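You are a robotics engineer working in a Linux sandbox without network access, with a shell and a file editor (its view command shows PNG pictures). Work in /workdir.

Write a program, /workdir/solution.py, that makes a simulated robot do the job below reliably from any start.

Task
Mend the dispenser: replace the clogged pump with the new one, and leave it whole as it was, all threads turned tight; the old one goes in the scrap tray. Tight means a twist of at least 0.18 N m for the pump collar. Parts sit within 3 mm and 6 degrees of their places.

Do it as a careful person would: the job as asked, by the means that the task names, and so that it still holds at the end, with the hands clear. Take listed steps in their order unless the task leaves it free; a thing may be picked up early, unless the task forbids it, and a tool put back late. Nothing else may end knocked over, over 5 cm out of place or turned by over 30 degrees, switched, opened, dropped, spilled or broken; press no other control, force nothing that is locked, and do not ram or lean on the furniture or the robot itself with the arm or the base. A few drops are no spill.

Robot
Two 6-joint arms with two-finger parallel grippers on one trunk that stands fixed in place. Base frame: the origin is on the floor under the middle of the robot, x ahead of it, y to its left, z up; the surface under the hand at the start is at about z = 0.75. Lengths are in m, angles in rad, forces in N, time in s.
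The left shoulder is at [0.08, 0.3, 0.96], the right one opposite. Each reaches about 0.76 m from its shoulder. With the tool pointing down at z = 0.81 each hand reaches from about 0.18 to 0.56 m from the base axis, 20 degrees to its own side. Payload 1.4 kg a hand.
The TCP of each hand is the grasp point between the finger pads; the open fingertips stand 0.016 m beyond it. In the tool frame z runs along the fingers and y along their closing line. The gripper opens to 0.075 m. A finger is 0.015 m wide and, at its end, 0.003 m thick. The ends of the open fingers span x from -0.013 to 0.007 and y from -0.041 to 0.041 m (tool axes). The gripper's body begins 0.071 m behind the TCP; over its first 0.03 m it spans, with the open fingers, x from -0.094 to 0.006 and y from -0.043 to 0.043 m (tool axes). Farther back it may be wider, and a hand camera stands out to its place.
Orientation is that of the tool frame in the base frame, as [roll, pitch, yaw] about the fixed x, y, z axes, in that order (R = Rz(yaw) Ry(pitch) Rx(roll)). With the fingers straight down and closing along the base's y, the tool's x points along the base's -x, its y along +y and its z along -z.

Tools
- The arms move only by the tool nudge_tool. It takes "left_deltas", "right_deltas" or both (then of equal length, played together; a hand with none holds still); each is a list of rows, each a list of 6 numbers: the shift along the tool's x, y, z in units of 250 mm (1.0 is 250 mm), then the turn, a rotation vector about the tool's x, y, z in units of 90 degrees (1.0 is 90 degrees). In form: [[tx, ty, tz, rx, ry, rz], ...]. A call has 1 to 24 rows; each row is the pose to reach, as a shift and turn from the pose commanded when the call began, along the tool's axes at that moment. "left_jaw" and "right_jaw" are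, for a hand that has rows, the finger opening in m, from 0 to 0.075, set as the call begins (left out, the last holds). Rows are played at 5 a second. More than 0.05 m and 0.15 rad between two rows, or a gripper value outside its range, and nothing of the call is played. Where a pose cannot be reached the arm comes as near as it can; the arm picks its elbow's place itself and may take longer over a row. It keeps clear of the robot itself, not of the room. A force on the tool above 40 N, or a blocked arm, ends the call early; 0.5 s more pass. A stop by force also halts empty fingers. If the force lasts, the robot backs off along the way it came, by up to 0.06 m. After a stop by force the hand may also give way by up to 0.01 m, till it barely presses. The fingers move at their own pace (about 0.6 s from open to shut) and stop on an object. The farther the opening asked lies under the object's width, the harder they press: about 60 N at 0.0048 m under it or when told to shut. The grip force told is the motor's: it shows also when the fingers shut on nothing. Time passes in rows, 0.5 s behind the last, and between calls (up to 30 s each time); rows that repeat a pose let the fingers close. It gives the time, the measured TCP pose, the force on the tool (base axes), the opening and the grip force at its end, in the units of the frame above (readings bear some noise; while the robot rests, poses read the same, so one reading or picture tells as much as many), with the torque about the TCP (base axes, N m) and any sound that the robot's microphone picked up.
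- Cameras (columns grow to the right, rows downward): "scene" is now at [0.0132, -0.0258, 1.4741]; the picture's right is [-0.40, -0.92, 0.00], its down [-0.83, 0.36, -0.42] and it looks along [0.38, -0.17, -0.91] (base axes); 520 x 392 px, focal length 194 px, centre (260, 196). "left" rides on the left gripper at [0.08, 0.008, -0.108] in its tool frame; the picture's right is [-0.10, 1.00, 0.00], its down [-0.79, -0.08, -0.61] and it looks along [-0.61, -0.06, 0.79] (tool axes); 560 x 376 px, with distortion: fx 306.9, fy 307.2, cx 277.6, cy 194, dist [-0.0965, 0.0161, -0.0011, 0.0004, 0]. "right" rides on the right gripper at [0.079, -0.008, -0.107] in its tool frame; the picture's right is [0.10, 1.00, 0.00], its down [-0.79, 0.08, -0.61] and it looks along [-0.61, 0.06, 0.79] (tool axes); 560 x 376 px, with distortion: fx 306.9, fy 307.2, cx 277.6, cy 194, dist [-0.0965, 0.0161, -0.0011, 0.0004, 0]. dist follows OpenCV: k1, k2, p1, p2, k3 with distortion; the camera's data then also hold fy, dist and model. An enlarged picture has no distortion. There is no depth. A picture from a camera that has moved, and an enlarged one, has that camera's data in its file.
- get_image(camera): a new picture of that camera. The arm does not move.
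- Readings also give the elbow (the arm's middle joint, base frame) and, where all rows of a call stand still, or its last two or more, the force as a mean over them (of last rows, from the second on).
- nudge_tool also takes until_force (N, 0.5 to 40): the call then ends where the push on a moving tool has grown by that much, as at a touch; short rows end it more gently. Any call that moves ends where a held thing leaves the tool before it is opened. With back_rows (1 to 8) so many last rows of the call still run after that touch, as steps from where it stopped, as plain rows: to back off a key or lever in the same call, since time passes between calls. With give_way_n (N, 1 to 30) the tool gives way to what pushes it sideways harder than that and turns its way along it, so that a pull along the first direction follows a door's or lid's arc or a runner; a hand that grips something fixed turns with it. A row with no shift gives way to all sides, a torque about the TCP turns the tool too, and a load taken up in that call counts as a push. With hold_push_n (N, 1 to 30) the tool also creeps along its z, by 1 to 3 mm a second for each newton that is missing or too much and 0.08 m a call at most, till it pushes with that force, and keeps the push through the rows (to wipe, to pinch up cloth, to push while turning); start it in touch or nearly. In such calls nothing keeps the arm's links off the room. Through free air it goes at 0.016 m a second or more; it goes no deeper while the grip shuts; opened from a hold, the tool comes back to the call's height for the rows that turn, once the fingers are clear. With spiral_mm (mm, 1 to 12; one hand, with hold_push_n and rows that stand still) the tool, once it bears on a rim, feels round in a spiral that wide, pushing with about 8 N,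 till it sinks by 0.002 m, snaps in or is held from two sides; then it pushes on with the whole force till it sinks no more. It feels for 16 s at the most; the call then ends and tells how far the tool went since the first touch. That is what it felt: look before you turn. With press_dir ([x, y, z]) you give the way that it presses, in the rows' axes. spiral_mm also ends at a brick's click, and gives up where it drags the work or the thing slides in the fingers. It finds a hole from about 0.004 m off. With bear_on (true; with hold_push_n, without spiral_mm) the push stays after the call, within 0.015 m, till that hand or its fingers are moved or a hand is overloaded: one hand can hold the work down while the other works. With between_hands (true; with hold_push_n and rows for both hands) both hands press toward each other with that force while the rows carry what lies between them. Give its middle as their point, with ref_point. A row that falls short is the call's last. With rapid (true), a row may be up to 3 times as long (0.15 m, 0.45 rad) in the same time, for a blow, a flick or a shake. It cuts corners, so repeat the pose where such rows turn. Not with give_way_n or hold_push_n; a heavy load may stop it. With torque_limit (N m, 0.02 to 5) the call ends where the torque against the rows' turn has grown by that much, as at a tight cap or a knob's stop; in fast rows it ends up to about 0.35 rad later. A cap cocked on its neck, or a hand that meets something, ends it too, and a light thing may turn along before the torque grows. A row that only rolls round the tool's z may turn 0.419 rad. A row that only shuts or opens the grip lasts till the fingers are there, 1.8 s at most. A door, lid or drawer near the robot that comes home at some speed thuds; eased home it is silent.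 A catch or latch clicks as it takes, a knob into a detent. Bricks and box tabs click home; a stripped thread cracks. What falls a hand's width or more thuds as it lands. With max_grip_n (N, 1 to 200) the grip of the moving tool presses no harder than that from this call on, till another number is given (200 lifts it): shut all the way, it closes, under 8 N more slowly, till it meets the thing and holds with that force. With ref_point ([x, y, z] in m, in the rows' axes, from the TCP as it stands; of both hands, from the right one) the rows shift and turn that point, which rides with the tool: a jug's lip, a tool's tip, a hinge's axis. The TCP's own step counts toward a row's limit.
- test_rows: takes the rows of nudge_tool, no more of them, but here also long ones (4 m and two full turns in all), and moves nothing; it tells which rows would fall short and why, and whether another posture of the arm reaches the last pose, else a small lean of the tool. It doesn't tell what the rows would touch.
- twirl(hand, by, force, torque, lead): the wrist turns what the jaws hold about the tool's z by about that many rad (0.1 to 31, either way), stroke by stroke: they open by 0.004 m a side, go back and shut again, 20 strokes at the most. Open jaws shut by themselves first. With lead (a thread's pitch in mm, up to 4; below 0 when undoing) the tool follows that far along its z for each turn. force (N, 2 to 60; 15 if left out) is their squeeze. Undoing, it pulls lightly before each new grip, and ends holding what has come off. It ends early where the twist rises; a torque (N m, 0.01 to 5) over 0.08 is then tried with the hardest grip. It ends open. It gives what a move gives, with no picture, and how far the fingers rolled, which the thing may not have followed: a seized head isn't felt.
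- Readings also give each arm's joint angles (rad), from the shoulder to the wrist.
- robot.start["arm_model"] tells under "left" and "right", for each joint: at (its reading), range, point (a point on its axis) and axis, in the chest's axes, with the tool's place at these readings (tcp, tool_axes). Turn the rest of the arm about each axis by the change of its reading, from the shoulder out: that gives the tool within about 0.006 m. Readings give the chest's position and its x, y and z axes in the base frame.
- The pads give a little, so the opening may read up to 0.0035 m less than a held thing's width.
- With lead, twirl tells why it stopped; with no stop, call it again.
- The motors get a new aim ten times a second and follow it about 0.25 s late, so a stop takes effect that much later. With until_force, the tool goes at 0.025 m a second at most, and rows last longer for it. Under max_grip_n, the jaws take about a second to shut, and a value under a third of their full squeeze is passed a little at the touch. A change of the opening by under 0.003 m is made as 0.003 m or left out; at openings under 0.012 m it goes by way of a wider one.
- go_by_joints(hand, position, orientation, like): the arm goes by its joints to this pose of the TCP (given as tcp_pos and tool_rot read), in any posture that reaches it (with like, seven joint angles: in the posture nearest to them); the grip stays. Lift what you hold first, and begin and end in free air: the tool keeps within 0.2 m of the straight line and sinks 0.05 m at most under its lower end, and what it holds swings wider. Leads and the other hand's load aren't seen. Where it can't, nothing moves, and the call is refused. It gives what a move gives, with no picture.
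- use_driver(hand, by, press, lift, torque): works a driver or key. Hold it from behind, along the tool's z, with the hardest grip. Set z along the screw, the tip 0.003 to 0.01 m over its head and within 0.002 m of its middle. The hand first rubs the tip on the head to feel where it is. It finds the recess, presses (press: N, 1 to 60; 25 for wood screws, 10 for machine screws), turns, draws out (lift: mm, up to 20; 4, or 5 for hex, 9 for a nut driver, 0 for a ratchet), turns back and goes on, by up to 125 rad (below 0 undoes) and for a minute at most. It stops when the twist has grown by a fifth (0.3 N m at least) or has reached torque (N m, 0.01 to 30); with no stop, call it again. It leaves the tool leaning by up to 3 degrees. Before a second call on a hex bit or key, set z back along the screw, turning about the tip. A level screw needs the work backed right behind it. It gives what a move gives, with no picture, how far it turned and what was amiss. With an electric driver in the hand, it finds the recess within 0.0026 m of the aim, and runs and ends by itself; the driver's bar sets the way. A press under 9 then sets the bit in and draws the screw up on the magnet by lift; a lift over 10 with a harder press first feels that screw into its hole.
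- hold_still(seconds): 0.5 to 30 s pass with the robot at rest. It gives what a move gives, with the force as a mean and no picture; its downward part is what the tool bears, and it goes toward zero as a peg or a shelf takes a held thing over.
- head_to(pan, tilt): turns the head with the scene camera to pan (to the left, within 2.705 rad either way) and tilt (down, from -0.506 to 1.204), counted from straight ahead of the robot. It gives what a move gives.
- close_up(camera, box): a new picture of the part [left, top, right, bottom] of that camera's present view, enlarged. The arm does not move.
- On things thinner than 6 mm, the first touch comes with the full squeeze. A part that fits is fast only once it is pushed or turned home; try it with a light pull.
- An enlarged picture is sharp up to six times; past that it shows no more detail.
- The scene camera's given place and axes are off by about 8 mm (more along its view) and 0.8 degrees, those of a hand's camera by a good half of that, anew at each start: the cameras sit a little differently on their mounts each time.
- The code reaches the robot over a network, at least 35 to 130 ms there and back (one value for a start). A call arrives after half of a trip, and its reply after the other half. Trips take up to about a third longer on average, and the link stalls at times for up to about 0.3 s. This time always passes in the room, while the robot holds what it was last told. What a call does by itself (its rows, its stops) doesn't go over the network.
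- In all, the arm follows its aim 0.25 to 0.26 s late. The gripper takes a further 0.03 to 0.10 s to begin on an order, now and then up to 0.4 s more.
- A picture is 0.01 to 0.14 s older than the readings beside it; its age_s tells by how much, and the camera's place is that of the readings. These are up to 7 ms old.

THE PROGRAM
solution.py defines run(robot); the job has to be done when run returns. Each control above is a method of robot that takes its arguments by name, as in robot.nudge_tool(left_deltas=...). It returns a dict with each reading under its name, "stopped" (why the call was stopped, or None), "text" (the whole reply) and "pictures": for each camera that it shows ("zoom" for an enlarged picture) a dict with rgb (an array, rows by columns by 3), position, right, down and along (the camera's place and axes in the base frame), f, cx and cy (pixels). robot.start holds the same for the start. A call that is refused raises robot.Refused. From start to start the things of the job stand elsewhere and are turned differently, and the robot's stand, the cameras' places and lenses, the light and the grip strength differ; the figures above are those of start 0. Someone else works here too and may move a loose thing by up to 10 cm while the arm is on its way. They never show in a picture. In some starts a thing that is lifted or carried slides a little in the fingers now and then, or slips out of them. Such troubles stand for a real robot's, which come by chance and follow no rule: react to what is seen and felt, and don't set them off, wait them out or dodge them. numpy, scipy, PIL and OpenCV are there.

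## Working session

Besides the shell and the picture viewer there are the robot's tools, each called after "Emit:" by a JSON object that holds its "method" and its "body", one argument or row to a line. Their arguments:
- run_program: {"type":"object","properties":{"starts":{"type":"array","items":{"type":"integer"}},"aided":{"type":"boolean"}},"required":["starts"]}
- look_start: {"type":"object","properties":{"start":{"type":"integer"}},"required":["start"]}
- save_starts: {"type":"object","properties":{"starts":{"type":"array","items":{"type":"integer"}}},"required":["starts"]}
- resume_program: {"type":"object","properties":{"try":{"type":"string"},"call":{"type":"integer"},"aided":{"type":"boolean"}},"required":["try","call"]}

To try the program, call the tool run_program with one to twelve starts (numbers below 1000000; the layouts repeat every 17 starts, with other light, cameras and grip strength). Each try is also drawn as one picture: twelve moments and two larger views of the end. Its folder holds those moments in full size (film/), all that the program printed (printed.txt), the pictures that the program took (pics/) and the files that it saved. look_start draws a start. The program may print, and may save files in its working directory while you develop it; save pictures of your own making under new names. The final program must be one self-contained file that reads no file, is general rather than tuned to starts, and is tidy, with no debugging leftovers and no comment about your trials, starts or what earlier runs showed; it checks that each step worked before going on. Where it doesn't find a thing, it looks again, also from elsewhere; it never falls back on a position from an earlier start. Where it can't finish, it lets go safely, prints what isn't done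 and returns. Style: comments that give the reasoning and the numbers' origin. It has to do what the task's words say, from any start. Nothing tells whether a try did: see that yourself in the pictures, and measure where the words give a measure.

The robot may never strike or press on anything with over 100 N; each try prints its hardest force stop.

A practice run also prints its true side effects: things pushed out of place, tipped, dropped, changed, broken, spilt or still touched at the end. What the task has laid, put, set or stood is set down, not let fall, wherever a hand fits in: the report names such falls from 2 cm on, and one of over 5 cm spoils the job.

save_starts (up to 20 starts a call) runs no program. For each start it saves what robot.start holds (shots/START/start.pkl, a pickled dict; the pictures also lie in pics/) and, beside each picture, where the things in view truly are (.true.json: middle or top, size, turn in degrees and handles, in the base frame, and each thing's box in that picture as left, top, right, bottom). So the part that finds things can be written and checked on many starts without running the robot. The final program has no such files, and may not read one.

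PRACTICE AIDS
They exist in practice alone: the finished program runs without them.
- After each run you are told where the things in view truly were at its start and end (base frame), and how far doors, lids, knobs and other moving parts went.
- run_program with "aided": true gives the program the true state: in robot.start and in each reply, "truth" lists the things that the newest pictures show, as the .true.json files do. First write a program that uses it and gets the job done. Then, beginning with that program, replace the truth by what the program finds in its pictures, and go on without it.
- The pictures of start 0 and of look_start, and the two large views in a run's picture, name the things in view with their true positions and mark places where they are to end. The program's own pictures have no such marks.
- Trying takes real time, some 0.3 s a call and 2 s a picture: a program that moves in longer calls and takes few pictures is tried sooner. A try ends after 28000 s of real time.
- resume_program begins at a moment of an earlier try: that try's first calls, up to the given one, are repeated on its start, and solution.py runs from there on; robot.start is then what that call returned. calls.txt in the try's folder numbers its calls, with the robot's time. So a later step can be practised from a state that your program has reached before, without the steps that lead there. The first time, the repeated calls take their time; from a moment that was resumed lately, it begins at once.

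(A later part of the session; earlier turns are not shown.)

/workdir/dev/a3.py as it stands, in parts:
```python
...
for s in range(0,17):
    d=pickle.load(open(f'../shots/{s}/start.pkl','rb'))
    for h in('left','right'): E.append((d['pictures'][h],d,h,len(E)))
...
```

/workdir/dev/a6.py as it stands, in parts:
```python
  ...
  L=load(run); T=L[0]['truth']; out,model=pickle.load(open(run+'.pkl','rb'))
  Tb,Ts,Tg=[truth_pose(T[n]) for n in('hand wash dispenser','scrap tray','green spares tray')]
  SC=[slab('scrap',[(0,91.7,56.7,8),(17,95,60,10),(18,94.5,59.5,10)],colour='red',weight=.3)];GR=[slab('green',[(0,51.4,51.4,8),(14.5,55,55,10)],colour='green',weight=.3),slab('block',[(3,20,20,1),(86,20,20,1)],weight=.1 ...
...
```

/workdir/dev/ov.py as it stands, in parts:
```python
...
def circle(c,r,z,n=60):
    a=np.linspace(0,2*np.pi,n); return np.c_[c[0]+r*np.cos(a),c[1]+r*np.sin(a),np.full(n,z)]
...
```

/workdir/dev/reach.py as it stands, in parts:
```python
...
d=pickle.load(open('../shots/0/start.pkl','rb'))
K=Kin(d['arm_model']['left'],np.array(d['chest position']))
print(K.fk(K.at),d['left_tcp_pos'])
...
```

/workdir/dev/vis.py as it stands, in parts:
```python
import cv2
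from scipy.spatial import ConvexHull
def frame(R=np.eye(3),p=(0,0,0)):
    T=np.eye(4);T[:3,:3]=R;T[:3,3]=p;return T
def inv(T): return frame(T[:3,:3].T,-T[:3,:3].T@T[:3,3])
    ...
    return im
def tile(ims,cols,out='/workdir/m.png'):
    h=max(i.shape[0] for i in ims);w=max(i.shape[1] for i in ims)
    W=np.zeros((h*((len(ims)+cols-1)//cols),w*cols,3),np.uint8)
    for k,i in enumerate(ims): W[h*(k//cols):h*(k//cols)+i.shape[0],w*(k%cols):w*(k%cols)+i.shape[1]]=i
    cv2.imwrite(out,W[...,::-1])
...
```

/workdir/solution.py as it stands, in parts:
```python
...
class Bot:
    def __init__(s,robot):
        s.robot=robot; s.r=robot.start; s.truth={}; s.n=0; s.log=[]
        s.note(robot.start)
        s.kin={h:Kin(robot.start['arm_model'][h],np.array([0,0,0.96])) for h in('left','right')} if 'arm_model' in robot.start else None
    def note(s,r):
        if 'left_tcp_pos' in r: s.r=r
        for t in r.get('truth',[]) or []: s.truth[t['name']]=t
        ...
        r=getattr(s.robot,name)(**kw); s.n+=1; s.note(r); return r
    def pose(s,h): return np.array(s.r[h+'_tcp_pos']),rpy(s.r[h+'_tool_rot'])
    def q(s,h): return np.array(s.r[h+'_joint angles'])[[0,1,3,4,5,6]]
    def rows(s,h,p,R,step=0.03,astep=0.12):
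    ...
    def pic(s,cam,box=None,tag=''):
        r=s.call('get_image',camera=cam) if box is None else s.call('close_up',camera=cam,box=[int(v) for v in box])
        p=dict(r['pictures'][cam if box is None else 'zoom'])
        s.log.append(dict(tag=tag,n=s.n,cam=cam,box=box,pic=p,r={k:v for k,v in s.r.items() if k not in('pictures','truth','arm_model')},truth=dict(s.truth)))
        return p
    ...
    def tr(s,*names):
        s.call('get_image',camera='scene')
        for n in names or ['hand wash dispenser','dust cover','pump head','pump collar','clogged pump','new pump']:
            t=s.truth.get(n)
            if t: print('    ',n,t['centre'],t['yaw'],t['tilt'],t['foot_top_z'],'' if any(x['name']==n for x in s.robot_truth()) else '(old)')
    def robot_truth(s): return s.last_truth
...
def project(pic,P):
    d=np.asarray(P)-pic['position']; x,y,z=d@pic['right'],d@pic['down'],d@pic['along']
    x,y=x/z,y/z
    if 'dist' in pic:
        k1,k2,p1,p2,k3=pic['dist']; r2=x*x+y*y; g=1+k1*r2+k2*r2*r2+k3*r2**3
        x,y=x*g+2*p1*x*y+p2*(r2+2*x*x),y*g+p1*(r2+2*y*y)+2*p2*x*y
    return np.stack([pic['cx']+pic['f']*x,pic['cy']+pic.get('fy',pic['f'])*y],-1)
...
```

```bash
cd /workdir
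mkdir -p src; cat > src/10_geometry.py <<'EOF'
import cv2
import numpy as np
from scipy.spatial import ConvexHull

MM = 0.001
DEG = np.pi / 180
UP = np.array([0.0, 0.0, 1.0])
TABLE_Z = 0.75
HANDS = ("left", "right")


class Trouble(Exception):
    """A step did not work and could not be made to."""


# ---------------------------------------------------------------- geometry

def rotation(vector):
    return cv2.Rodrigues(np.asarray(vector, float))[0]


def rotation_vector(R):
    return cv2.Rodrigues(np.ascontiguousarray(R))[0].ravel()


def frame(R=np.eye(3), p=(0, 0, 0)):
    T = np.eye(4)
    T[:3, :3], T[:3, 3] = R, p
    return T


def shift(x=0.0, y=0.0, z=0.0):
    return frame(p=(x, y, z))


def spin(angle):
    return frame(rotation(angle * UP))


def twist(x):
    """The frame shifted by x[:3] and turned by the rotation vector x[3:]."""
    return frame(rotation(x[3:6]), x[:3])


def untwist(T):
    return np.r_[T[:3, 3], rotation_vector(T[:3, :3])]


def inv(T):
    return frame(T[:3, :3].T, -T[:3, :3].T @ T[:3, 3])


def apply(T, points):
    return np.asarray(points) @ T[:3, :3].T + T[:3, 3]


def norm(v):
    return np.linalg.norm(v, axis=-1)


def wrap(angle, period=2 * np.pi):
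    return (angle + period / 2) % period - period / 2


def square_up(M):
    """The rotation nearest to axes that were told with few digits."""
    u, _, vt = np.linalg.svd(M)
    return u @ vt


def toward(angle):
    return np.array([np.cos(angle), np.sin(angle), 0.0])


def bearing(v):
    return np.arctan2(v[1], v[0])


def yaw_of(T):
    return bearing(T[:3, 0])


def tilt_of(T):
    return np.arccos(np.clip(T[2, 2], -1, 1))


def standing(xy, yaw=0.0, z=TABLE_Z):
    return frame(rotation(yaw * UP), (xy[0], xy[1], z))


def tool(position, heading, lean=0.0):
    """Fingers down, their tips then swung by `lean` toward `heading`.

    They close across the heading, and the camera is behind them."""
    R = rotation(heading * UP) @ rotation([0, -lean, 0]) @ np.diag([-1.0, 1.0, -1.0])
    return frame(R, position)


class Chain:
    """One arm's six joints, from the model in robot.start."""

    JOINTS = [0, 1, 3, 4, 5, 6]  # the third of the seven that are told is fixed

    def __init__(self, model, chest):
        pick = lambda key: np.array(model[key], float)[self.JOINTS]
        self.zero, self.limits = pick("at"), pick("range")
        self.points = pick("point") + chest
        self.axes = pick("axis") / norm(pick("axis"))[:, None]
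        self.tcp = frame(square_up(np.array(model["tool_axes"]).T), np.array(model["tcp"]) + chest)
        self.base = self.points[0]

    def forward(self, q):
        """Tool frame, joint places and the Jacobian about the TCP."""
        T, points, axes = np.eye(4), [], []
        for point, axis, turn in zip(self.points, self.axes, q - self.zero):
            points.append(apply(T, point))
            axes.append(T[:3, :3] @ axis)
            R = rotation(axis * turn)
            T = T @ frame(R, point - R @ point)
        T, points, axes = T @ self.tcp, np.array(points), np.array(axes)
        return T, points, np.vstack([np.cross(axes, T[:3, 3] - points).T, axes.T])

    def solve(self, goal, q=None):
        """Joint angles for a tool frame, and by how much (m) they miss it."""
        q = np.array(self.zero if q is None else q)
        lever = np.repeat([1, 0.2], 3)  # turns count at about the hand's length
        for _ in range(40):
            T, _, J = self.forward(q)
            miss = lever * np.r_[goal[:3, 3] - T[:3, 3], rotation_vector(goal[:3, :3] @ T[:3, :3].T)]
            J = lever[:, None] * J
            step = np.linalg.solve(J.T @ J + 1e-4 * np.eye(6), J.T @ miss)
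            last, q = q, np.clip(q + step * min(1, 0.4 / (np.abs(step).max() + 1e-9)), *self.limits.T)
            if np.abs(q - last).max() < 5e-4:
                break
        return q, norm(miss)

EOF
cat > src/20_shapes.py <<'EOF'

# ------------------------------------------------------------------ shapes
# Every thing is a few convex solids. Sizes are in mm, measured in enlarged
# pictures; z runs up from each thing's own foot.

class Solid:
    """The convex hull of some rings of points.

    colour: what its inside looks like (see likeness); creases: rings that show
    as an edge also within the outline; clear: it hides nothing; weight: how
    far its edges are trusted (0: it only hides others)."""

    def __init__(self, rings, colour=None, creases=(), clear=False, weight=1.0):
        self.points = np.concatenate(rings)
        self.colour, self.clear, self.weight = colour, clear, weight
        ends = np.cumsum([0] + [len(r) for r in rings])
        self.loops = [np.arange(ends[k], ends[k + 1]) for k in creases]
        faces = ConvexHull(self.points).equations
        self.faces = faces[np.unique(faces.round(4), axis=0, return_index=True)[1]]
        self.middle = self.points.mean(0)
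        self.radius = norm(self.points - self.middle).max()

    def hides(self, eye, points, margin):
        """Which points it hides from the eye, when shrunk by the margin."""
        rays = points - eye
        near = norm(np.cross(rays, self.middle - eye)) < (self.radius + abs(margin)) * norm(rays)
        slope = rays[near] @ self.faces[:, :3].T
        with np.errstate(divide="ignore", invalid="ignore"):
            t = -(self.faces[:, :3] @ eye + self.faces[:, 3] + margin) / slope
        enter = np.where(slope < 0, t, 0).max(1, initial=0)
        near[near] = enter < np.where(slope > 0, t, 1).min(1, initial=1)
        return near


def ring(z, half_x, half_y, radius, n=8):
    """A level rectangle with rounded corners, or a circle."""
    if radius >= half_x:
        angle = (np.arange(4 * n) + 0.5) * np.pi / 2 / n
    else:
        angle = (np.linspace(0, np.pi / 2, n) + np.arange(4)[:, None] * np.pi / 2).ravel()
    x = np.repeat([1, -1, -1, 1], n) * (half_x - radius) + radius * np.cos(angle)
    y = np.repeat([1, 1, -1, -1], n) * (half_y - radius) + radius * np.sin(angle)
    return np.c_[x, y, np.full(4 * n, z)] * MM


def lathe(*profile, **looks):
    """A round solid from (z, radius) pairs."""
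    return Solid([ring(z, r, r, r, 10) for z, r in profile], **looks)


def slab(*profile, **looks):
    """A solid from (z, half x, half y, corner radius) sections."""
    return Solid([ring(*section) for section in profile], **looks)


def box(xs, ys, zs, **looks):
    corners = [(xs[0], ys[0]), (xs[1], ys[0]), (xs[1], ys[1]), (xs[0], ys[1])]
    return Solid([np.array([(x, y, z) for x, y in corners]) * MM for z in zs], **looks)


def finger(side):
    """A finger in the tool frame at zero opening: (z, inner y, outer y, back x)."""
    sections = ((16, 0, 3.05, -4.8), (-9.9, 0.58, 7.6, -27.5), (-48, 1.73, 23.5, -54), (-63, 2, 25, -80))
    rings = [np.array([(6, y0, z), (6, y1, z), (x, min(y1, y0 + 3), z), (x, y0, z)]) * [MM, side * MM, MM]
             for z, y0, y1, x in sections]
    return [Solid(rings[k:k + 2], "black") for k in range(3)]


def pump(colour):
    return [lathe((0, 2.5), (78, 2.5), colour=colour), lathe((72, 8.2), (100, 8.2), colour=colour),
            lathe((100, 13.5), (103, 13.5), colour=colour, creases=[1]), lathe((103, 6.7), (116, 6.7), colour=colour),
            lathe((116, 4.3), (136, 4.1), colour=colour)]


FINGERS = {side: finger(side) for side in (-1, 1)}
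PALM = [box((-94, 6), (-75, 75), (-100, -63)), box((-80, -8), (-36, 36), (-190, -100)),
        box((55, 115), (-35, 35), (-145, -113))]
SHAPES = {
    "bottle": [slab((0, 27, 27, 7.3), (2, 29, 29, 9.3), (91.8, 29, 29, 9.3), (95, 27.2, 27.2, 27.2), colour="teal"),
               box((-21.6, 21.6), (-29.3, -29.2), (23.4, 69.1)),
               lathe((95, 23.9), (102, 23.9), weight=0.3), lathe((102, 14), (121, 14), weight=0.3)],
    "cover": [lathe((0, 27), (78, 27), clear=True, creases=[1], weight=0.5)],
    "head": [lathe((0, 11), (22, 11)), box((-3.5, 3.5), (-19, -10), (13, 20))],
    "collar": [lathe((0, 19.3), (21, 19.3), weight=0.5)],
    "old pump": pump(None),
    "new pump": pump(None),
    "spares": [slab((0, 51.4, 51.4, 8), (14.5, 55, 55, 10), colour="green"),
               box((-20, 20), (-20, 20), (3, 86), weight=0.3)],
    "scrap": [slab((0, 91.7, 56.7, 8), (17, 95, 60, 10), (18, 94.5, 59.5, 10), colour="red")],
}
# Height of each part's foot over the bottle's foot in the whole dispenser.
SEAT = {"old pump": 0.021, "new pump": 0.021, "collar": 0.107, "head": 0.143, "cover": 0.095}

EOF
cat > src/30_vision.py <<'EOF'

# ------------------------------------------------------------------ vision
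# Things are found by laying their outlines on the edges in a picture.

def soft(x):
    return 1 / (1 + np.exp(-np.clip(x, -30, 30)))


def likeness(colour, rgb):
    """0 to 1. Ratios of channels are used as they hold in light and in shadow."""
    r, g, b = np.moveaxis(rgb + 4.0, -1, 0)
    rg, gb = np.log(r / g), np.log(g / b)
    if colour == "teal":
        return soft((-rg - 0.12) / 0.06) * soft((0.42 - gb) / 0.06)
    if colour == "green":
        return soft((-rg - 0.15) / 0.06) * soft((gb - 0.4) / 0.06)
    if colour == "red":
        return soft((rg - 0.75) / 0.08) * soft((0.55 - gb) / 0.08)
    if colour == "wood":
        return soft((rg - 0.1) / 0.04) * soft((0.8 - rg) / 0.05) * soft((gb - 0.65) / 0.08)
    return soft((85 - r) / 10) * soft((0.6 - gb) / 0.1)  # black


class View:
    """A picture without distortion, and the camera frame that was told with it."""

    def __init__(self, picture):
        rgb = np.ascontiguousarray(picture["rgb"])
        self.f = picture["f"]
        self.centre = np.array([picture["cx"], picture["cy"]]) - 0.5  # told from the pixel's corner
        self.size = np.array(rgb.shape[1::-1])
        if "dist" in picture:
            matrix = lambda fy: np.array([[self.f, 0, self.centre[0]], [0, fy, self.centre[1]], [0, 0, 1]])
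            maps = cv2.initUndistortRectifyMap(matrix(picture["fy"]), np.array(picture["dist"], float), None,
                                               matrix(self.f), rgb.shape[1::-1], cv2.CV_32FC1)
            rgb = cv2.remap(rgb, *maps, cv2.INTER_CUBIC, borderMode=cv2.BORDER_REPLICATE)
        self.rgb = rgb
        self.smooth = cv2.GaussianBlur(rgb.astype(np.float32), (0, 0), 0.7)
        self.told = frame(square_up(np.c_[picture["right"], picture["down"], picture["along"]]), picture["position"])
        self.half = cv2.GaussianBlur(cv2.resize(rgb, None, fx=0.5, fy=0.5, interpolation=cv2.INTER_AREA)
                                     .astype(np.float32), (0, 0), 0.6)
        self.slopes = [cv2.Sobel(self.half, -1, *d) / 8 / (self.half.mean(2, keepdims=True) + 25)
                       for d in ((1, 0), (0, 1))]
        self.maps = {}

    def pixels(self, points):
        return self.centre + self.f * points[..., :2] / np.maximum(points[..., 2:], 1e-3)

    def holds(self, pixels, margin=2):
        return ((pixels >= margin) & (pixels < self.size - 1 - margin)).all(-1)

    def colours(self, pixels):
        pixels = pixels.astype(np.float32)
        return cv2.remap(self.smooth, pixels[..., 0], pixels[..., 1], cv2.INTER_LINEAR,
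                         borderMode=cv2.BORDER_REPLICATE)

    def edge_map(self, colour, way):
        """At half size: how well an edge with its outward normal at way * 22.5 degrees suits each pixel."""
        way = way if colour else way % 8
        if (colour, way) not in self.maps:
            (gx, gy), (c, s, _) = self.slopes, toward(way * np.pi / 8)
            edge = np.maximum(norm(c * gx + s * gy) - 1.2 * norm(c * gy - s * gx), 0)
            edge = edge / (edge + 0.05)
            if colour:
                if colour not in self.maps:
                    self.maps[colour] = likeness(colour, self.half).astype(np.float32)
                beside = lambda k: cv2.warpAffine(self.maps[colour], np.float32([[1, 0, -k * c], [0, 1, -k * s]]),
                                                  edge.shape[::-1], borderMode=cv2.BORDER_REPLICATE)
                edge = 1.5 * edge * (0.15 + 0.85 * beside(-1.5)) * (1 - 0.7 * beside(1.5))
            edge = cv2.GaussianBlur(cv2.dilate(edge.astype(np.float32), np.ones((2, 2), np.uint8)), (0, 0), 0.7)
            self.maps[colour, way] = edge - 0.6 * cv2.blur(edge, (13, 13))  # clutter counts for less
        return self.maps[colour, way]


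def outline(view, solid, T, gap):
    """Points of a solid's outline and creases, `gap` pixels apart: (points, normals, is crease)."""
    corners = apply(T, solid.points)
    found = [(np.zeros((0, 3)), np.zeros((0, 2)), np.zeros(0, bool))]
    if corners[:, 2].min() > 0.01:
        pixels = view.pixels(corners)
        hull = cv2.convexHull(pixels.astype(np.float32), returnPoints=False)[:, 0]
        for loop in [hull] + solid.loops:
            i, j = loop, np.roll(loop, -1)
            side = pixels[j] - pixels[i]
            length = norm(side) * (loop is hull or ~(np.isin(i, hull) & np.isin(j, hull)))
            run = np.r_[0, np.cumsum(length)]
            at = np.arange(gap / 2, run[-1], max(gap, run[-1] / 400))
            k = np.searchsorted(run, at, side="right") - 1
            t = (at - run[k]) / length[k]
            t = (t * corners[i[k], 2] / (t * corners[i[k], 2] + (1 - t) * corners[j[k], 2]))[:, None]
            normals = side[k, ::-1] * [1, -1] / length[k, None]
            normals *= np.sign((normals * (pixels[i[k]] - pixels[loop].mean(0))).sum(1))[:, None]
            found.append((solid.points[i[k]] * (1 - t) + solid.points[j[k]] * t, normals,
                          np.full(len(k), loop is not hull)))
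    return [np.concatenate(column) for column in zip(*found)]


class Marks:
    """The outline points that can be seen of all things, with the frames (camera axes) as given.

    bodies: {name: solids}; screens: (solid, frame) pairs that only hide."""

    def __init__(self, view, bodies, frames, screens, gap=5, border=2):
        self.view, rows = view, []
        for name, solids in bodies.items():
            for solid in solids:
                if solid.weight:
                    points, normals, crease = outline(view, solid, frames[name], gap)
                    seen = view.holds(view.pixels(apply(frames[name], points)), border)
                    rows += [(name, solid, *row) for row in zip(points[seen], normals[seen], crease[seen])]
        column = lambda k, *shape: np.array([row[k] for row in rows]).reshape(len(rows), *shape)
        self.owner, self.solid, self.crease = column(0), column(1), column(4).astype(bool)
        self.points, self.normals = column(2, 3), column(3, 2)
        placed, seen = self.placed(frames), np.ones(len(rows), bool)
        hiders = [(solid, frames[name]) for name in bodies for solid in bodies[name] if not solid.clear]
        # An outline must not hide itself, and the hands' shapes are known only to 2 mm.
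        for k, (solid, T) in enumerate(hiders + screens):
            margin = -2 * MM if k >= len(hiders) else 0.3 * MM
            seen[seen] = ~solid.hides(inv(T)[:3, 3], apply(inv(T), placed[seen]), margin)
        for key in ("owner", "solid", "crease", "points", "normals"):
            setattr(self, key, getattr(self, key)[seen])
        self.weight = np.array([solid.weight for solid in self.solid])
        self.colour = np.array([None if c else s.colour for s, c in zip(self.solid, self.crease)], object)

    def placed(self, frames):
        placed = np.zeros_like(self.points)
        for name in np.unique(self.owner):
            placed[self.owner == name] = apply(frames[name], self.points[self.owner == name])
        return placed

    def pixels(self, frames):
        return self.view.pixels(self.placed(frames))

    def edges(self, frames, reach):
        """The likeliest edge along each normal: its pixel, and its strength from 0 to 1."""
        start, normals = self.pixels(frames), self.normals[:, None]
        steps = np.arange(-reach - 4.0, reach + 5)
        line = start[:, None] + steps[:, None] * normals
        rgb = np.mean([self.view.colours(line + k * normals[..., ::-1] * [-1, 1]) for k in (-1.5, 0, 1.5)], 0)
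        slope = norm(rgb[:, 4:-2] - rgb[:, 2:-4])
        score = slope / (slope + 0.1 * (rgb[:, 3:-3].mean(2) + 25))
        for colour in set(self.colour) - {None}:
            like = likeness(colour, rgb[self.colour == colour])
            score[self.colour == colour] *= (0.05 + 0.95 * like[:, :-6]) * (1 - 0.6 * like[:, 6:])
        peak = np.pad((slope[:, 1:-1] >= slope[:, :-2]) & (slope[:, 1:-1] > slope[:, 2:]), ((0, 0), (1, 1)))
        score, steps = score * peak * self.view.holds(line[:, 3:-3]), steps[3:-3]
        k = np.clip((score * np.exp(-0.5 * (steps / reach) ** 2)).argmax(1), 1, len(steps) - 2)
        before, at, after = (slope[np.arange(len(k)), k + d] for d in (-1, 0, 1))
        offset = steps[k] + np.clip(0.5 * (before - after) / np.minimum(before - 2 * at + after, -1e-6), -1, 1)
        return start + offset[:, None] * self.normals, score[np.arange(len(k)), k]


def slopes(function, x):
    """A function's value and its Jacobian."""
    value = function(x)
    return value, np.stack([(function(x + 1e-4 * e) - value) / 1e-4 for e in np.eye(len(x))], -1)


class Fit:
    """Lays bodies on a picture's edges.

    scene(z) gives the bodies' frames and the screens, in camera axes; z is
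    scaled so that what was known before the picture is 0 +- 1."""

    def __init__(self, view, bodies, scene, z, reaches=(6, 4, 3, 2)):
        self.z, self.covariance, self.score = z, np.eye(len(z)), -np.inf
        self.share, self.count = dict.fromkeys(bodies, 0.0), dict.fromkeys(bodies, 0)
        for reach in reaches:
            frames, screens = scene(z)
            marks = Marks(view, bodies, frames, screens)
            if len(marks.points) < 8:
                return
            edges, strength = marks.edges(frames, reach)
            miss, J = slopes(lambda z: ((marks.pixels(scene(z)[0]) - edges) * marks.normals).sum(1), z)
            step = np.zeros(len(z))
            # Ever tighter robust weights let stray edges drop out. Neighbouring
            # points err together, so each counts as good to about two pixels.
            for width in np.maximum(reach / np.array([1, 2, 3, 3, 3]), 0.7):
                weight = strength ** 2 * marks.weight / (1 + ((miss + J @ step) / width) ** 2) ** 2 / (1 + width) ** 2
                information = J.T @ (J * weight[:, None]) + np.eye(len(z))
                step = -np.linalg.solve(information, J.T @ (weight * miss) + z)
            z = z + step
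        good = (np.abs(miss + J @ step) < 1.3) & (strength > 0.25)
        self.z, self.covariance, self.marks, self.good = z, np.linalg.inv(information), marks, good
        self.score = (good * strength * marks.weight).sum() - 0.5 * z @ z
        for name in np.unique(marks.owner):
            mine = marks.owner == name
            self.share[name], self.count[name] = np.average(good[mine], weights=marks.weight[mine]), mine.sum()


def guesses(view, bodies, scene, z, keep=3):
    """Starts for a Fit: the outlines slid, scaled and turned as far as z's doubt allows."""
    frames, screens = scene(z)
    marks = Marks(view, bodies, frames, screens, gap=6, border=-30)
    if len(marks.points) < 8:
        return []
    start, J = slopes(lambda z: marks.pixels(scene(z)[0]), z)
    middle = start.mean(0)
    arms = start - middle
    reach = int(np.clip(1.6 * norm(J.mean(0)).max(), 2, 90))  # 3.2 sigma, in half-size pixels
    size = np.sqrt((arms ** 2).sum(1).mean())
    ranges = []
    for field in (arms, arms[:, ::-1] * [-1, 1]):  # growing, turning; steps move the outline by 3 pixels
        sigma = norm(np.einsum("ni,nik->k", field, J)) / (arms ** 2).sum()
        n = min(int(2.5 * sigma * size / 3 + 0.5), 3)
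        ranges.append(np.arange(-n, n + 1) * max(3 / size, 2.5 * sigma / 3.5))
    pad, padded, maps = 3 * reach + 40, {}, []
    for colour, normal in zip(marks.colour, marks.normals):
        key = colour, int(round(bearing(normal) / (np.pi / 8))) % 16
        if key not in padded:
            padded[key] = np.pad(view.edge_map(*key), pad)
        maps.append(padded[key])
    peaks = []
    for grow in ranges[0]:
        for turn in ranges[1]:
            moved = start + grow * arms + turn * arms[:, ::-1] * [-1, 1]
            votes = np.zeros((2 * reach + 1, 2 * reach + 1), np.float32)
            for edge, weight, (i, j) in zip(maps, marks.weight, np.round(moved / 2 + 0.25).astype(int) + pad):
                patch = edge[max(j - reach, 0):j + reach + 1, max(i - reach, 0):i + reach + 1]
                if patch.shape == votes.shape:
                    votes += weight * patch
            for _ in range(2):
                j, i = np.unravel_index(votes.argmax(), votes.shape)
                peaks.append((votes[j, i], moved + 2 * np.array([i - reach, j - reach])))
                votes[max(j - 3, 0):j + 4, max(i - 3, 0):i + 4] = -np.inf
    goals, starts = [], []
    for _, goal in sorted(peaks, key=lambda peak: -peak[0]):
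        if len(goals) < keep and all(norm(goal - other).mean() > 6 for other in goals):
            goals.append(goal)
            guess, weight = z, 2 / len(goal)
            for _ in range(2):
                miss, J = slopes(lambda z: (marks.pixels(scene(z)[0]) - goal).ravel(), guess)
                guess = guess - np.linalg.solve(weight * J.T @ J + np.eye(len(z)), weight * J.T @ miss + guess)
            starts.append(guess)
    return starts


def best_fit(view, bodies, scene, n):
    zero = np.zeros(n)
    fits = [Fit(view, bodies, scene, z) for z in [zero] + guesses(view, bodies, scene, zero)]
    return max(fits, key=lambda fit: fit.score)

EOF
cat > src/40_world.py <<'EOF'

# ------------------------------------------------------------------- world

def doubt(xy, z, tilt, yaw):
    """Standard deviations of a frame, from mm and degrees."""
    return np.array([xy * MM, xy * MM, z * MM, tilt * DEG, tilt * DEG, yaw * DEG])


class World:
    """A Kalman filter over where the hands, cameras and things truly are.

    The hands lie up to 20 mm and 7 degrees from their readings. That error is
    kept as joint offsets, sag under the arm's weight, an offset of the tool and
    a small rest that holds only near the present posture. Each thing hangs on
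    a parent (the room, a hand or another thing). Every picture improves all."""

    ARM_DOUBT = np.r_[np.array([0.8, 2.5, 2.5, 3, 1.5, 2.2]) * DEG, np.array([0.15, 0.15, 0.5, 1]) * DEG,
                      doubt(2.5, 5, 0.7, 0.7)]
    REST_DOUBT = doubt(1.5, 1.5, 0.45, 0.45)

    def __init__(self, start):
        chest = np.array(start["chest position"])
        self.chains = {h: Chain(start["arm_model"][h], chest) for h in HANDS}
        self.x, self.P, self.slots = np.zeros(0), np.zeros((0, 0)), {}
        self.things, self.mounts, self.readings, self.q, self.levers = {}, {}, start, {}, {}
        self.reset("scene", np.r_[8 * MM, 8 * MM, 15 * MM, [0.8 * DEG] * 3])  # as the task gives it
        self.scene_told = View(start["pictures"]["scene"]).told
        for hand in HANDS:
            self.reset(hand, self.ARM_DOUBT)
            self.reset(hand + " rest", self.REST_DOUBT)
        self.note(start)

    def reset(self, slot, sigma):
        if slot not in self.slots:
            self.slots[slot] = len(self.x) + np.arange(len(sigma))
            self.x, self.P = np.pad(self.x, (0, len(sigma))), np.pad(self.P, (0, len(sigma)))
        k = self.slots[slot]
        self.x[k], self.P[k], self.P[:, k] = 0, 0, 0
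        self.P[k, k] = sigma ** 2

    def loosen(self, slot, sigma):
        k = self.slots[slot]
        self.P[k, k] += sigma ** 2

    def note(self, reply):
        """Takes in new readings. The rest of a hand's error fades as its joints move on."""
        if "left_tcp_pos" not in reply:
            return
        self.readings = reply
        for hand in HANDS:
            q = np.array(reply[hand + "_joint angles"])[Chain.JOINTS]
            travel = norm(q - self.q.get(hand, q))
            if travel > 0.004:  # more than the readings' noise
                keep, k = np.exp(-travel / 1.5 - 0.02), self.slots[hand + " rest"]
                self.x[k] *= keep
                self.P[k] *= keep
                self.P[:, k] *= keep
                self.loosen(hand + " rest", self.REST_DOUBT * np.sqrt(1 - keep ** 2))
            self.q[hand], self.levers[hand] = q, self.lever(hand, q)

    def lever(self, hand, q):
        """How the arm's error terms shift and turn the tool (base axes) in a posture."""
        T, points, J = self.chains[hand].forward(q)
        # Rough link masses (kg), their middles and the joint that carries each.
        links = ((1.4, points[1:3].mean(0), 1), (1.0, points[2:4].mean(0), 2), (0.7, points[4], 3),
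                 (0.8, apply(T, [-0.035, 0, -0.1]), 5))
        load = [sum(9.8 * mass * np.cross(middle - points[j], -UP) @ J[3:, j] for mass, middle, k in links if k >= j)
                for j in range(1, 5)]
        return np.hstack([J, J[:, 1:5] * load, np.kron(np.eye(2), T[:3, :3])])

    def read_pose(self, hand):
        roll, pitch, yaw = self.readings[hand + "_tool_rot"]
        R = rotation([0, 0, yaw]) @ rotation([0, pitch, 0]) @ rotation([roll, 0, 0])
        return frame(R, self.readings[hand + "_tcp_pos"])

    def width(self, hand):
        return self.readings[hand + "_width"]

    def pose(self, name, x=None):
        """The true frame of a hand or a thing."""
        x = self.x if x is None else x
        if name is None:
            return np.eye(4)
        if name in HANDS:
            error = self.levers[name] @ x[self.slots[name]] + x[self.slots[name + " rest"]]
            T = self.read_pose(name)
            return frame(rotation(error[3:]) @ T[:3, :3], T[:3, 3] + error[:3])
        parent, T = self.things[name]
        return self.pose(parent, x) @ T @ twist(x[self.slots[name]])

    def place(self, name):
        return self.pose(name)[:3, 3]

    def between(self, parent, name):
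        return inv(self.pose(parent)) @ self.pose(name)

    def camera(self, name, x=None):
        x = self.x if x is None else x
        if name == "scene":
            return self.scene_told @ twist(x[self.slots["scene"]])
        return self.pose(name, x) @ self.mounts[name]

    def as_read(self, hand, goal):
        """What the readings will say when the hand truly is at the goal."""
        q, _ = self.chains[hand].solve(goal, self.q[hand])
        for _ in range(2):
            keep = np.exp(-norm(q - self.q[hand]) / 1.5)
            error = self.lever(hand, q) @ self.x[self.slots[hand]] + keep * self.x[self.slots[hand + " rest"]]
            read = frame(rotation(-error[3:]) @ goal[:3, :3], goal[:3, 3] - error[:3])
            q, _ = self.chains[hand].solve(read, q)
        return read

    def put(self, name, parent, T, sigma):
        """Hangs a thing on a parent, at T in the parent's frame."""
        self.things[name] = parent, T
        self.reset(name, sigma)

    def parent(self, name):
        return self.things[name][0]

    def family(self, name):
        """A thing and all that sits on it."""
        return [name] + [n for child in self.things if self.parent(child) == name for n in self.family(child)]

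    def finger_frames(self, hand, T):
        return {side: T @ shift(y=side * self.width(hand) / 2) for side in FINGERS}

    def fit_mount(self, hand, view):
        """Where a hand's camera sits, from the fingers that it sees. Returns the share of their outline found."""
        mount = inv(self.read_pose(hand)) @ view.told
        sigma = doubt(5, 6, 0.45, 0.45)  # as the task gives it

        def scene(z):
            T = inv(mount @ twist(sigma * z))
            return self.finger_frames(hand, T), [(PALM[0], T)]

        fit = best_fit(view, FINGERS, scene, 6)
        self.mounts[hand] = mount @ twist(sigma * fit.z)
        return min(fit.share.values())

    def match(self, camera, view, names):
        """Fits the named things to a picture; everything else only hides them.

        Returns the fit, and how its z changes the state."""
        if camera == "scene":
            self.scene_told = view.told
        others = [n for n in self.things if n not in names]
        eye = inv(self.camera(camera))
        fixed = [(solid, eye @ self.pose(n)) for n in others for solid in SHAPES[n] if not solid.clear]
        for hand in HANDS:
            T = eye @ self.pose(hand)
            fixed += [(solid, T) for solid in (PALM[:1] if hand == camera else PALM)]
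            fixed += [(solid, F) for side, F in self.finger_frames(hand, T).items() for solid in FINGERS[side]]

        def frames(x):
            eye = inv(self.camera(camera, x))
            return {name: eye @ self.pose(name, x) for name in names}

        # Only those few directions of the state matter that move the things in this picture.
        values, vectors = np.linalg.eigh(self.P)
        root = vectors * np.sqrt(np.maximum(values, 0))
        now = frames(self.x)
        moves = lambda x: np.concatenate([untwist(inv(now[n]) @ T) * np.repeat([1, 0.05], 3)
                                          for n, T in frames(x).items()])
        _, sizes, ways = np.linalg.svd(slopes(moves, self.x)[1] @ root, full_matrices=False)
        basis = root @ ways[sizes > min(0.03 * MM, sizes[0] / 2)].T
        scene = lambda z: (frames(self.x + basis @ z), fixed)
        return best_fit(view, {n: SHAPES[n] for n in names}, scene, basis.shape[1]), basis

    def accept(self, fit, basis):
        self.x = self.x + basis @ fit.z
        self.P = self.P - basis @ (np.eye(len(fit.z)) - fit.covariance) @ basis.T

EOF
sed -i 's/        return cv2.Rodrigues(np.ascontiguousarray(R))\[0\].ravel()//' src/10_geometry.py
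python3 - <<'EOF'
s=open('/workdir/src/10_geometry.py').read()
s=s.replace("    return cv2.Rodrigues(np.ascontiguousarray(R))[0].ravel()","    return Rotation.from_matrix(R).as_rotvec()")
s=s.replace("from scipy.spatial import ConvexHull\n","from scipy.spatial import ConvexHull\nfrom scipy.spatial.transform import Rotation\n")
open('/workdir/src/10_geometry.py','w').write(s)
EOF
cat > dev/L.py <<'EOF'
import sys,pickle,json,glob,time,copy
for f in sorted(glob.glob('/workdir/src/[1-8]*.py')): exec(compile(open(f).read(),f,'exec'))
exec(compile(open('/workdir/dev/dbg.py').read(),'dbg.py','exec'))
def load(run): return pickle.load(open(f'/workdir/runs/{run}/log.pkl','rb'))
EOF
cat > dev/dbg.py <<'EOF'
import pickle,copy
np.set_printoptions(precision=2,suppress=True,linewidth=170)
TN={'bottle':'hand wash dispenser','cover':'dust cover','head':'pump head','collar':'pump collar','old pump':'clogged pump','new pump':'new pump','spares':'green spares tray','scrap':'scrap tray'}
def truth_pose(t): return standing(t['centre'],t['yaw']*DEG,t['foot_top_z'][0])
def drawfit(view,fit,text='',sc=1):
    im=cv2.resize(view.rgb,None,fx=sc,fy=sc,interpolation=cv2.INTER_CUBIC)
    if hasattr(fit,'marks'):
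        for u,g in zip(fit.where,fit.good): cv2.circle(im,tuple(int(round(v)) for v in (u+.5)*sc-.5),1,(0,255,0) if g else (255,0,255),-1)
    cv2.putText(im,text,(3,im.shape[0]-6),0,0.42,(255,255,0),1,cv2.LINE_AA)
    return im
def tile(ims,cols,out='/workdir/m.png'):
    h=max(i.shape[0] for i in ims);w=max(i.shape[1] for i in ims)
    W=np.zeros((h*((len(ims)+cols-1)//cols),w*cols,3),np.uint8)
    for k,i in enumerate(ims): W[h*(k//cols):h*(k//cols)+i.shape[0],w*(k%cols):w*(k%cols)+i.shape[1]]=i
    cv2.imwrite(out,W[...,::-1])
_Fit_init=Fit.__init__
def _fi(self,view,bodies,scene,z,*a,**k):
    _Fit_init(self,view,bodies,scene,z,*a,**k)
    if hasattr(self,'marks'): self.where=self.marks.pixels(scene(self.z)[0])
Fit.__init__=_fi
def shares(fit): return ' '.join('%s %.2f/%d'%(n,fit.share[n],fit.count[n]) for n in fit.share)
EOF
cat > dev/b1.py <<'EOF'
from L import *
s=int(sys.argv[1]); L=load(f'006_start{s}'); start=pickle.load(open(f'../shots/{s}/start.pkl','rb'))
w=World(start); T=L[0]['truth']
for h in HANDS: print(w.fit_mount(h,View(start['pictures'][h])))
for n in('bottle','spares','scrap'): w.put(n,None,truth_pose(T[TN[n]]),doubt(8,.3,.1,3))
for n in('old pump','collar','head','cover'): w.put(n,'bottle',shift(z=SEAT[n]),doubt(.01,.01,.01,.01))
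ims=[]
for e in L[2:]:
    t=time.time(); w.note(e['r']); h=e['cam']; v=View(e['pic']); before=w.pose(h)
    fit,basis=w.match(h,v,w.family('bottle')+['spares','scrap']); w.accept(fit,basis)
    d=untwist(inv(before)@w.pose(h))
    print(h[0],d[:3]*1e3,d[3:]/DEG,'z2 %.0f'%(fit.z@fit.z),shares(fit),'%.1fs'%(time.time()-t)); ims.append(drawfit(v,fit))
for h in HANDS: x=w.x[w.slots[h]]; print(x[:10]/DEG,x[10:13]*1e3,x[13:]/DEG)
print(w.place('bottle')*1e3,T[TN['bottle']]['centre'])
tile([ims[k] for k in (0,2,5,13,18,23)],3)
EOF
cd dev; python3 b1.py 1
```

```text
0.5855855855855856
0.5929203539823009
l [-10.9   -7.08 -10.33] [ 1.49 -3.95  1.13] z2 3 bottle 0.62/110 old pump 0.50/6 collar 0.92/26 head 0.64/28 cover 0.75/79 spares 0.00/0 scrap 0.85/27 0.6s
l [-2.11 -1.3   3.97] [-0.17  0.2   0.08] z2 1 bottle 0.54/101 old pump 1.00/1 collar 0.57/28 head 0.67/30 cover 0.66/88 spares 0.00/0 scrap 0.90/10 0.3s
l [-0.33 -2.11  2.01] [ 0.17 -0.04  0.24] z2 2 bottle 0.18/100 old pump 0.00/0 collar 0.67/27 head 0.94/31 cover 0.83/89 spares 0.46/28 scrap 0.17/41 0.4s
l [-0.38 -1.51  0.53] [ 0.89 -0.31  0.07] z2 3 bottle 0.54/98 old pump 0.00/1 collar 0.59/27 head 0.47/32 cover 0.45/85 spares 0.00/0 scrap 0.00/0 0.3s
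l [0.33 1.25 0.24] [-0.16 -0.38  0.01] z2 1 bottle 0.20/74 old pump 0.00/1 collar 0.52/29 head 0.76/34 cover 0.69/90 spares 0.00/0 scrap 0.86/28 0.4s
l [-0.63  0.79 -0.07] [-0.22 -0.2  -0.01] z2 1 bottle 0.21/73 old pump 0.00/2 collar 0.57/28 head 0.74/31 cover 0.57/87 spares 0.00/0 scrap 0.77/13 0.3s
l [ 0.47 -0.75  1.21] [-0.05  0.08 -0.03] z2 1 bottle 0.60/103 old pump 0.00/2 collar 0.83/29 head 0.69/32 cover 0.57/91 spares 0.00/0 scrap 0.67/9 0.3s
l [ 0.55 -1.68  1.22] [ 0.39 -0.08 -0.3 ] z2 2 bottle 0.57/102 old pump 0.83/6 collar 0.85/26 head 0.81/27 cover 0.69/80 spares 0.23/46 scrap 0.38/34 0.4s
l [ 0.19  0.35 -0.25] [-0.34 -0.21  0.14] z2 0 bottle 0.25/78 old pump 0.50/4 collar 0.81/27 head 0.84/31 cover 0.64/84 spares 0.00/0 scrap 0.70/43 0.4s
l [ 0.51  0.13 -0.31] [-0.09  0.04  0.12] z2 0 bottle 0.53/111 old pump 0.80/10 collar 0.85/27 head 0.61/28 cover 0.59/81 spares 0.00/0 scrap 0.75/12 0.4s
l [ 0.18  0.53 -1.98] [-0.09 -0.3   0.14] z2 1 bottle 0.40/126 old pump 0.55/11 collar 0.85/27 head 0.79/28 cover 0.54/83 spares 0.00/0 scrap 0.67/30 0.4s
l [1.52 1.03 0.15] [-0.26  0.34 -0.  ] z2 2 bottle 0.55/115 old pump 0.82/11 collar 0.92/26 head 0.75/28 cover 0.66/68 spares 0.54/13 scrap 0.58/33 0.3s
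l [ 0.1  -0.54 -0.5 ] [-0.25 -0.3   0.56] z2 1 bottle 0.58/105 old pump 0.75/12 collar 0.93/27 head 0.79/29 cover 0.65/84 spares 0.00/0 scrap 0.83/23 0.3s
l [-0.84  2.62 -4.5 ] [-0.35 -0.12  0.42] z2 4 bottle 0.73/104 old pump 0.62/8 collar 0.64/25 head 0.81/26 cover 0.75/63 spares 0.00/0 scrap 0.47/51 0.3s
l [ 0.54  2.58 -0.93] [-0.25 -0.03  0.44] z2 3 bottle 0.84/114 old pump 0.62/8 collar 0.80/25 head 0.92/25 cover 0.81/62 spares 0.00/0 scrap 0.78/18 0.3s
l [-0.68 -0.49 -0.67] [ 0.11 -0.19 -0.13] z2 1 bottle 0.79/98 old pump 0.38/8 collar 0.80/25 head 0.85/26 cover 0.82/50 spares 0.00/0 scrap 0.62/40 0.3s
l [-0.05 -0.13 -0.63] [0.31 0.22 0.08] z2 1 bottle 0.94/116 old pump 0.73/11 collar 0.85/33 head 0.81/27 cover 0.80/69 spares 0.00/0 scrap 0.79/43 0.3s
l [ 0.01 -0.68 -0.25] [-0.04  0.07  0.2 ] z2 1 bottle 0.59/109 old pump 0.70/10 collar 0.81/27 head 0.63/27 cover 0.51/80 spares 0.00/0 scrap 0.82/11 0.3s
l [-0.8   0.14 -0.21] [-0.06 -0.17  0.02] z2 1 bottle 0.57/114 old pump 0.50/6 collar 0.93/27 head 0.68/28 cover 0.74/81 spares 0.00/0 scrap 0.89/27 0.2s
r [  0.54 -10.6   -0.52] [1.49 1.12 4.24] z2 5 bottle 0.67/106 old pump 0.50/6 collar 0.92/25 head 0.79/28 cover 0.74/76 spares 0.79/14 scrap 0.00/0 0.5s
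r [-1.   -1.81 -1.53] [ 0.09 -0.21  0.28] z2 2 bottle 0.57/101 old pump 0.50/4 collar 0.88/26 head 0.75/28 cover 0.75/81 spares 0.25/46 scrap 0.00/0 0.3s
r [-0.59  2.73  0.58] [ 0.28 -0.2   0.6 ] z2 2 bottle 0.61/105 old pump 0.40/5 collar 0.85/26 head 0.43/28 cover 0.57/83 spares 0.29/40 scrap 0.42/33 0.4s
r [ 1.86 -0.27  1.26] [ 0.12  0.35 -0.07] z2 1 bottle 0.73/115 old pump 0.80/10 collar 0.81/27 head 0.77/22 cover 0.62/47 spares 0.55/11 scrap 0.00/0 0.3s
r [-0.02 -0.17  0.82] [ 0.01  0.23 -0.01] z2 0 bottle 0.81/129 old pump 1.00/12 collar 0.70/27 head 0.67/15 cover 0.64/45 spares 0.18/11 scrap 0.00/0 0.3s
r [-1.16 -0.24 -0.44] [-0.3  -0.15  0.41] z2 2 bottle 0.63/126 old pump 1.00/12 collar 0.81/27 head 0.73/22 cover 1.00/49 spares 0.56/8 scrap 0.00/0 0.2s
r [-0.23 -1.24  1.42] [ 0.41  0.37 -0.31] z2 2 bottle 0.65/135 old pump 1.00/12 collar 0.89/28 head 0.59/17 cover 0.76/49 spares 0.38/68 scrap 0.00/0 0.3s
r [0.03 1.97 1.  ] [-0.18  0.04 -0.05] z2 3 bottle 0.66/146 old pump 0.92/12 collar 0.90/31 head 0.89/28 cover 0.90/67 spares 0.33/72 scrap 0.00/0 0.3s
r [-0.07 -0.12  0.17] [ 0.03  0.05 -0.01] z2 0 bottle 0.67/146 old pump 0.83/12 collar 0.94/31 head 0.89/28 cover 0.90/67 spares 0.38/72 scrap 0.00/0 0.2s
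r [-0.09  0.    0.07] [-0.  0.  0.] z2 0 bottle 0.66/146 old pump 0.83/12 collar 0.94/31 head 0.93/28 cover 0.87/67 spares 0.40/72 scrap 0.00/0 0.2s
r [-0.96  0.4  -0.95] [-0.15 -0.16  0.03] z2 1 bottle 0.77/159 old pump 0.70/10 collar 0.96/24 head 0.85/27 cover 0.87/75 spares 0.40/65 scrap 0.00/0 0.4s
r [ 0.01 -0.9  -0.27] [ 0.22 -0.04  0.21] z2 1 bottle 0.73/116 old pump 0.70/10 collar 0.89/27 head 0.86/29 cover 0.56/59 spares 0.08/12 scrap 0.00/0 0.3s
r [-0.35  0.44 -0.41] [-0.08 -0.11 -0.08] z2 1 bottle 0.64/110 old pump 0.67/6 collar 0.96/26 head 0.63/27 cover 0.72/79 spares 0.50/12 scrap 0.00/0 0.2s
[ 0.61 -2.47  2.26 -4.74 -1.13 -1.67  0.08 -0.08 -0.47  0.16] [ 3.17 -0.43 -6.8 ] [0.13 0.02 0.19]
[-1.43  2.01 -0.76  1.03  0.64  3.22 -0.12 -0.02  0.27 -0.26] [ 0.29 -0.48 -3.04] [0.37 0.06 0.35]
[415.87  27.91 750.  ] [0.407, 0.029, 0.81]
```

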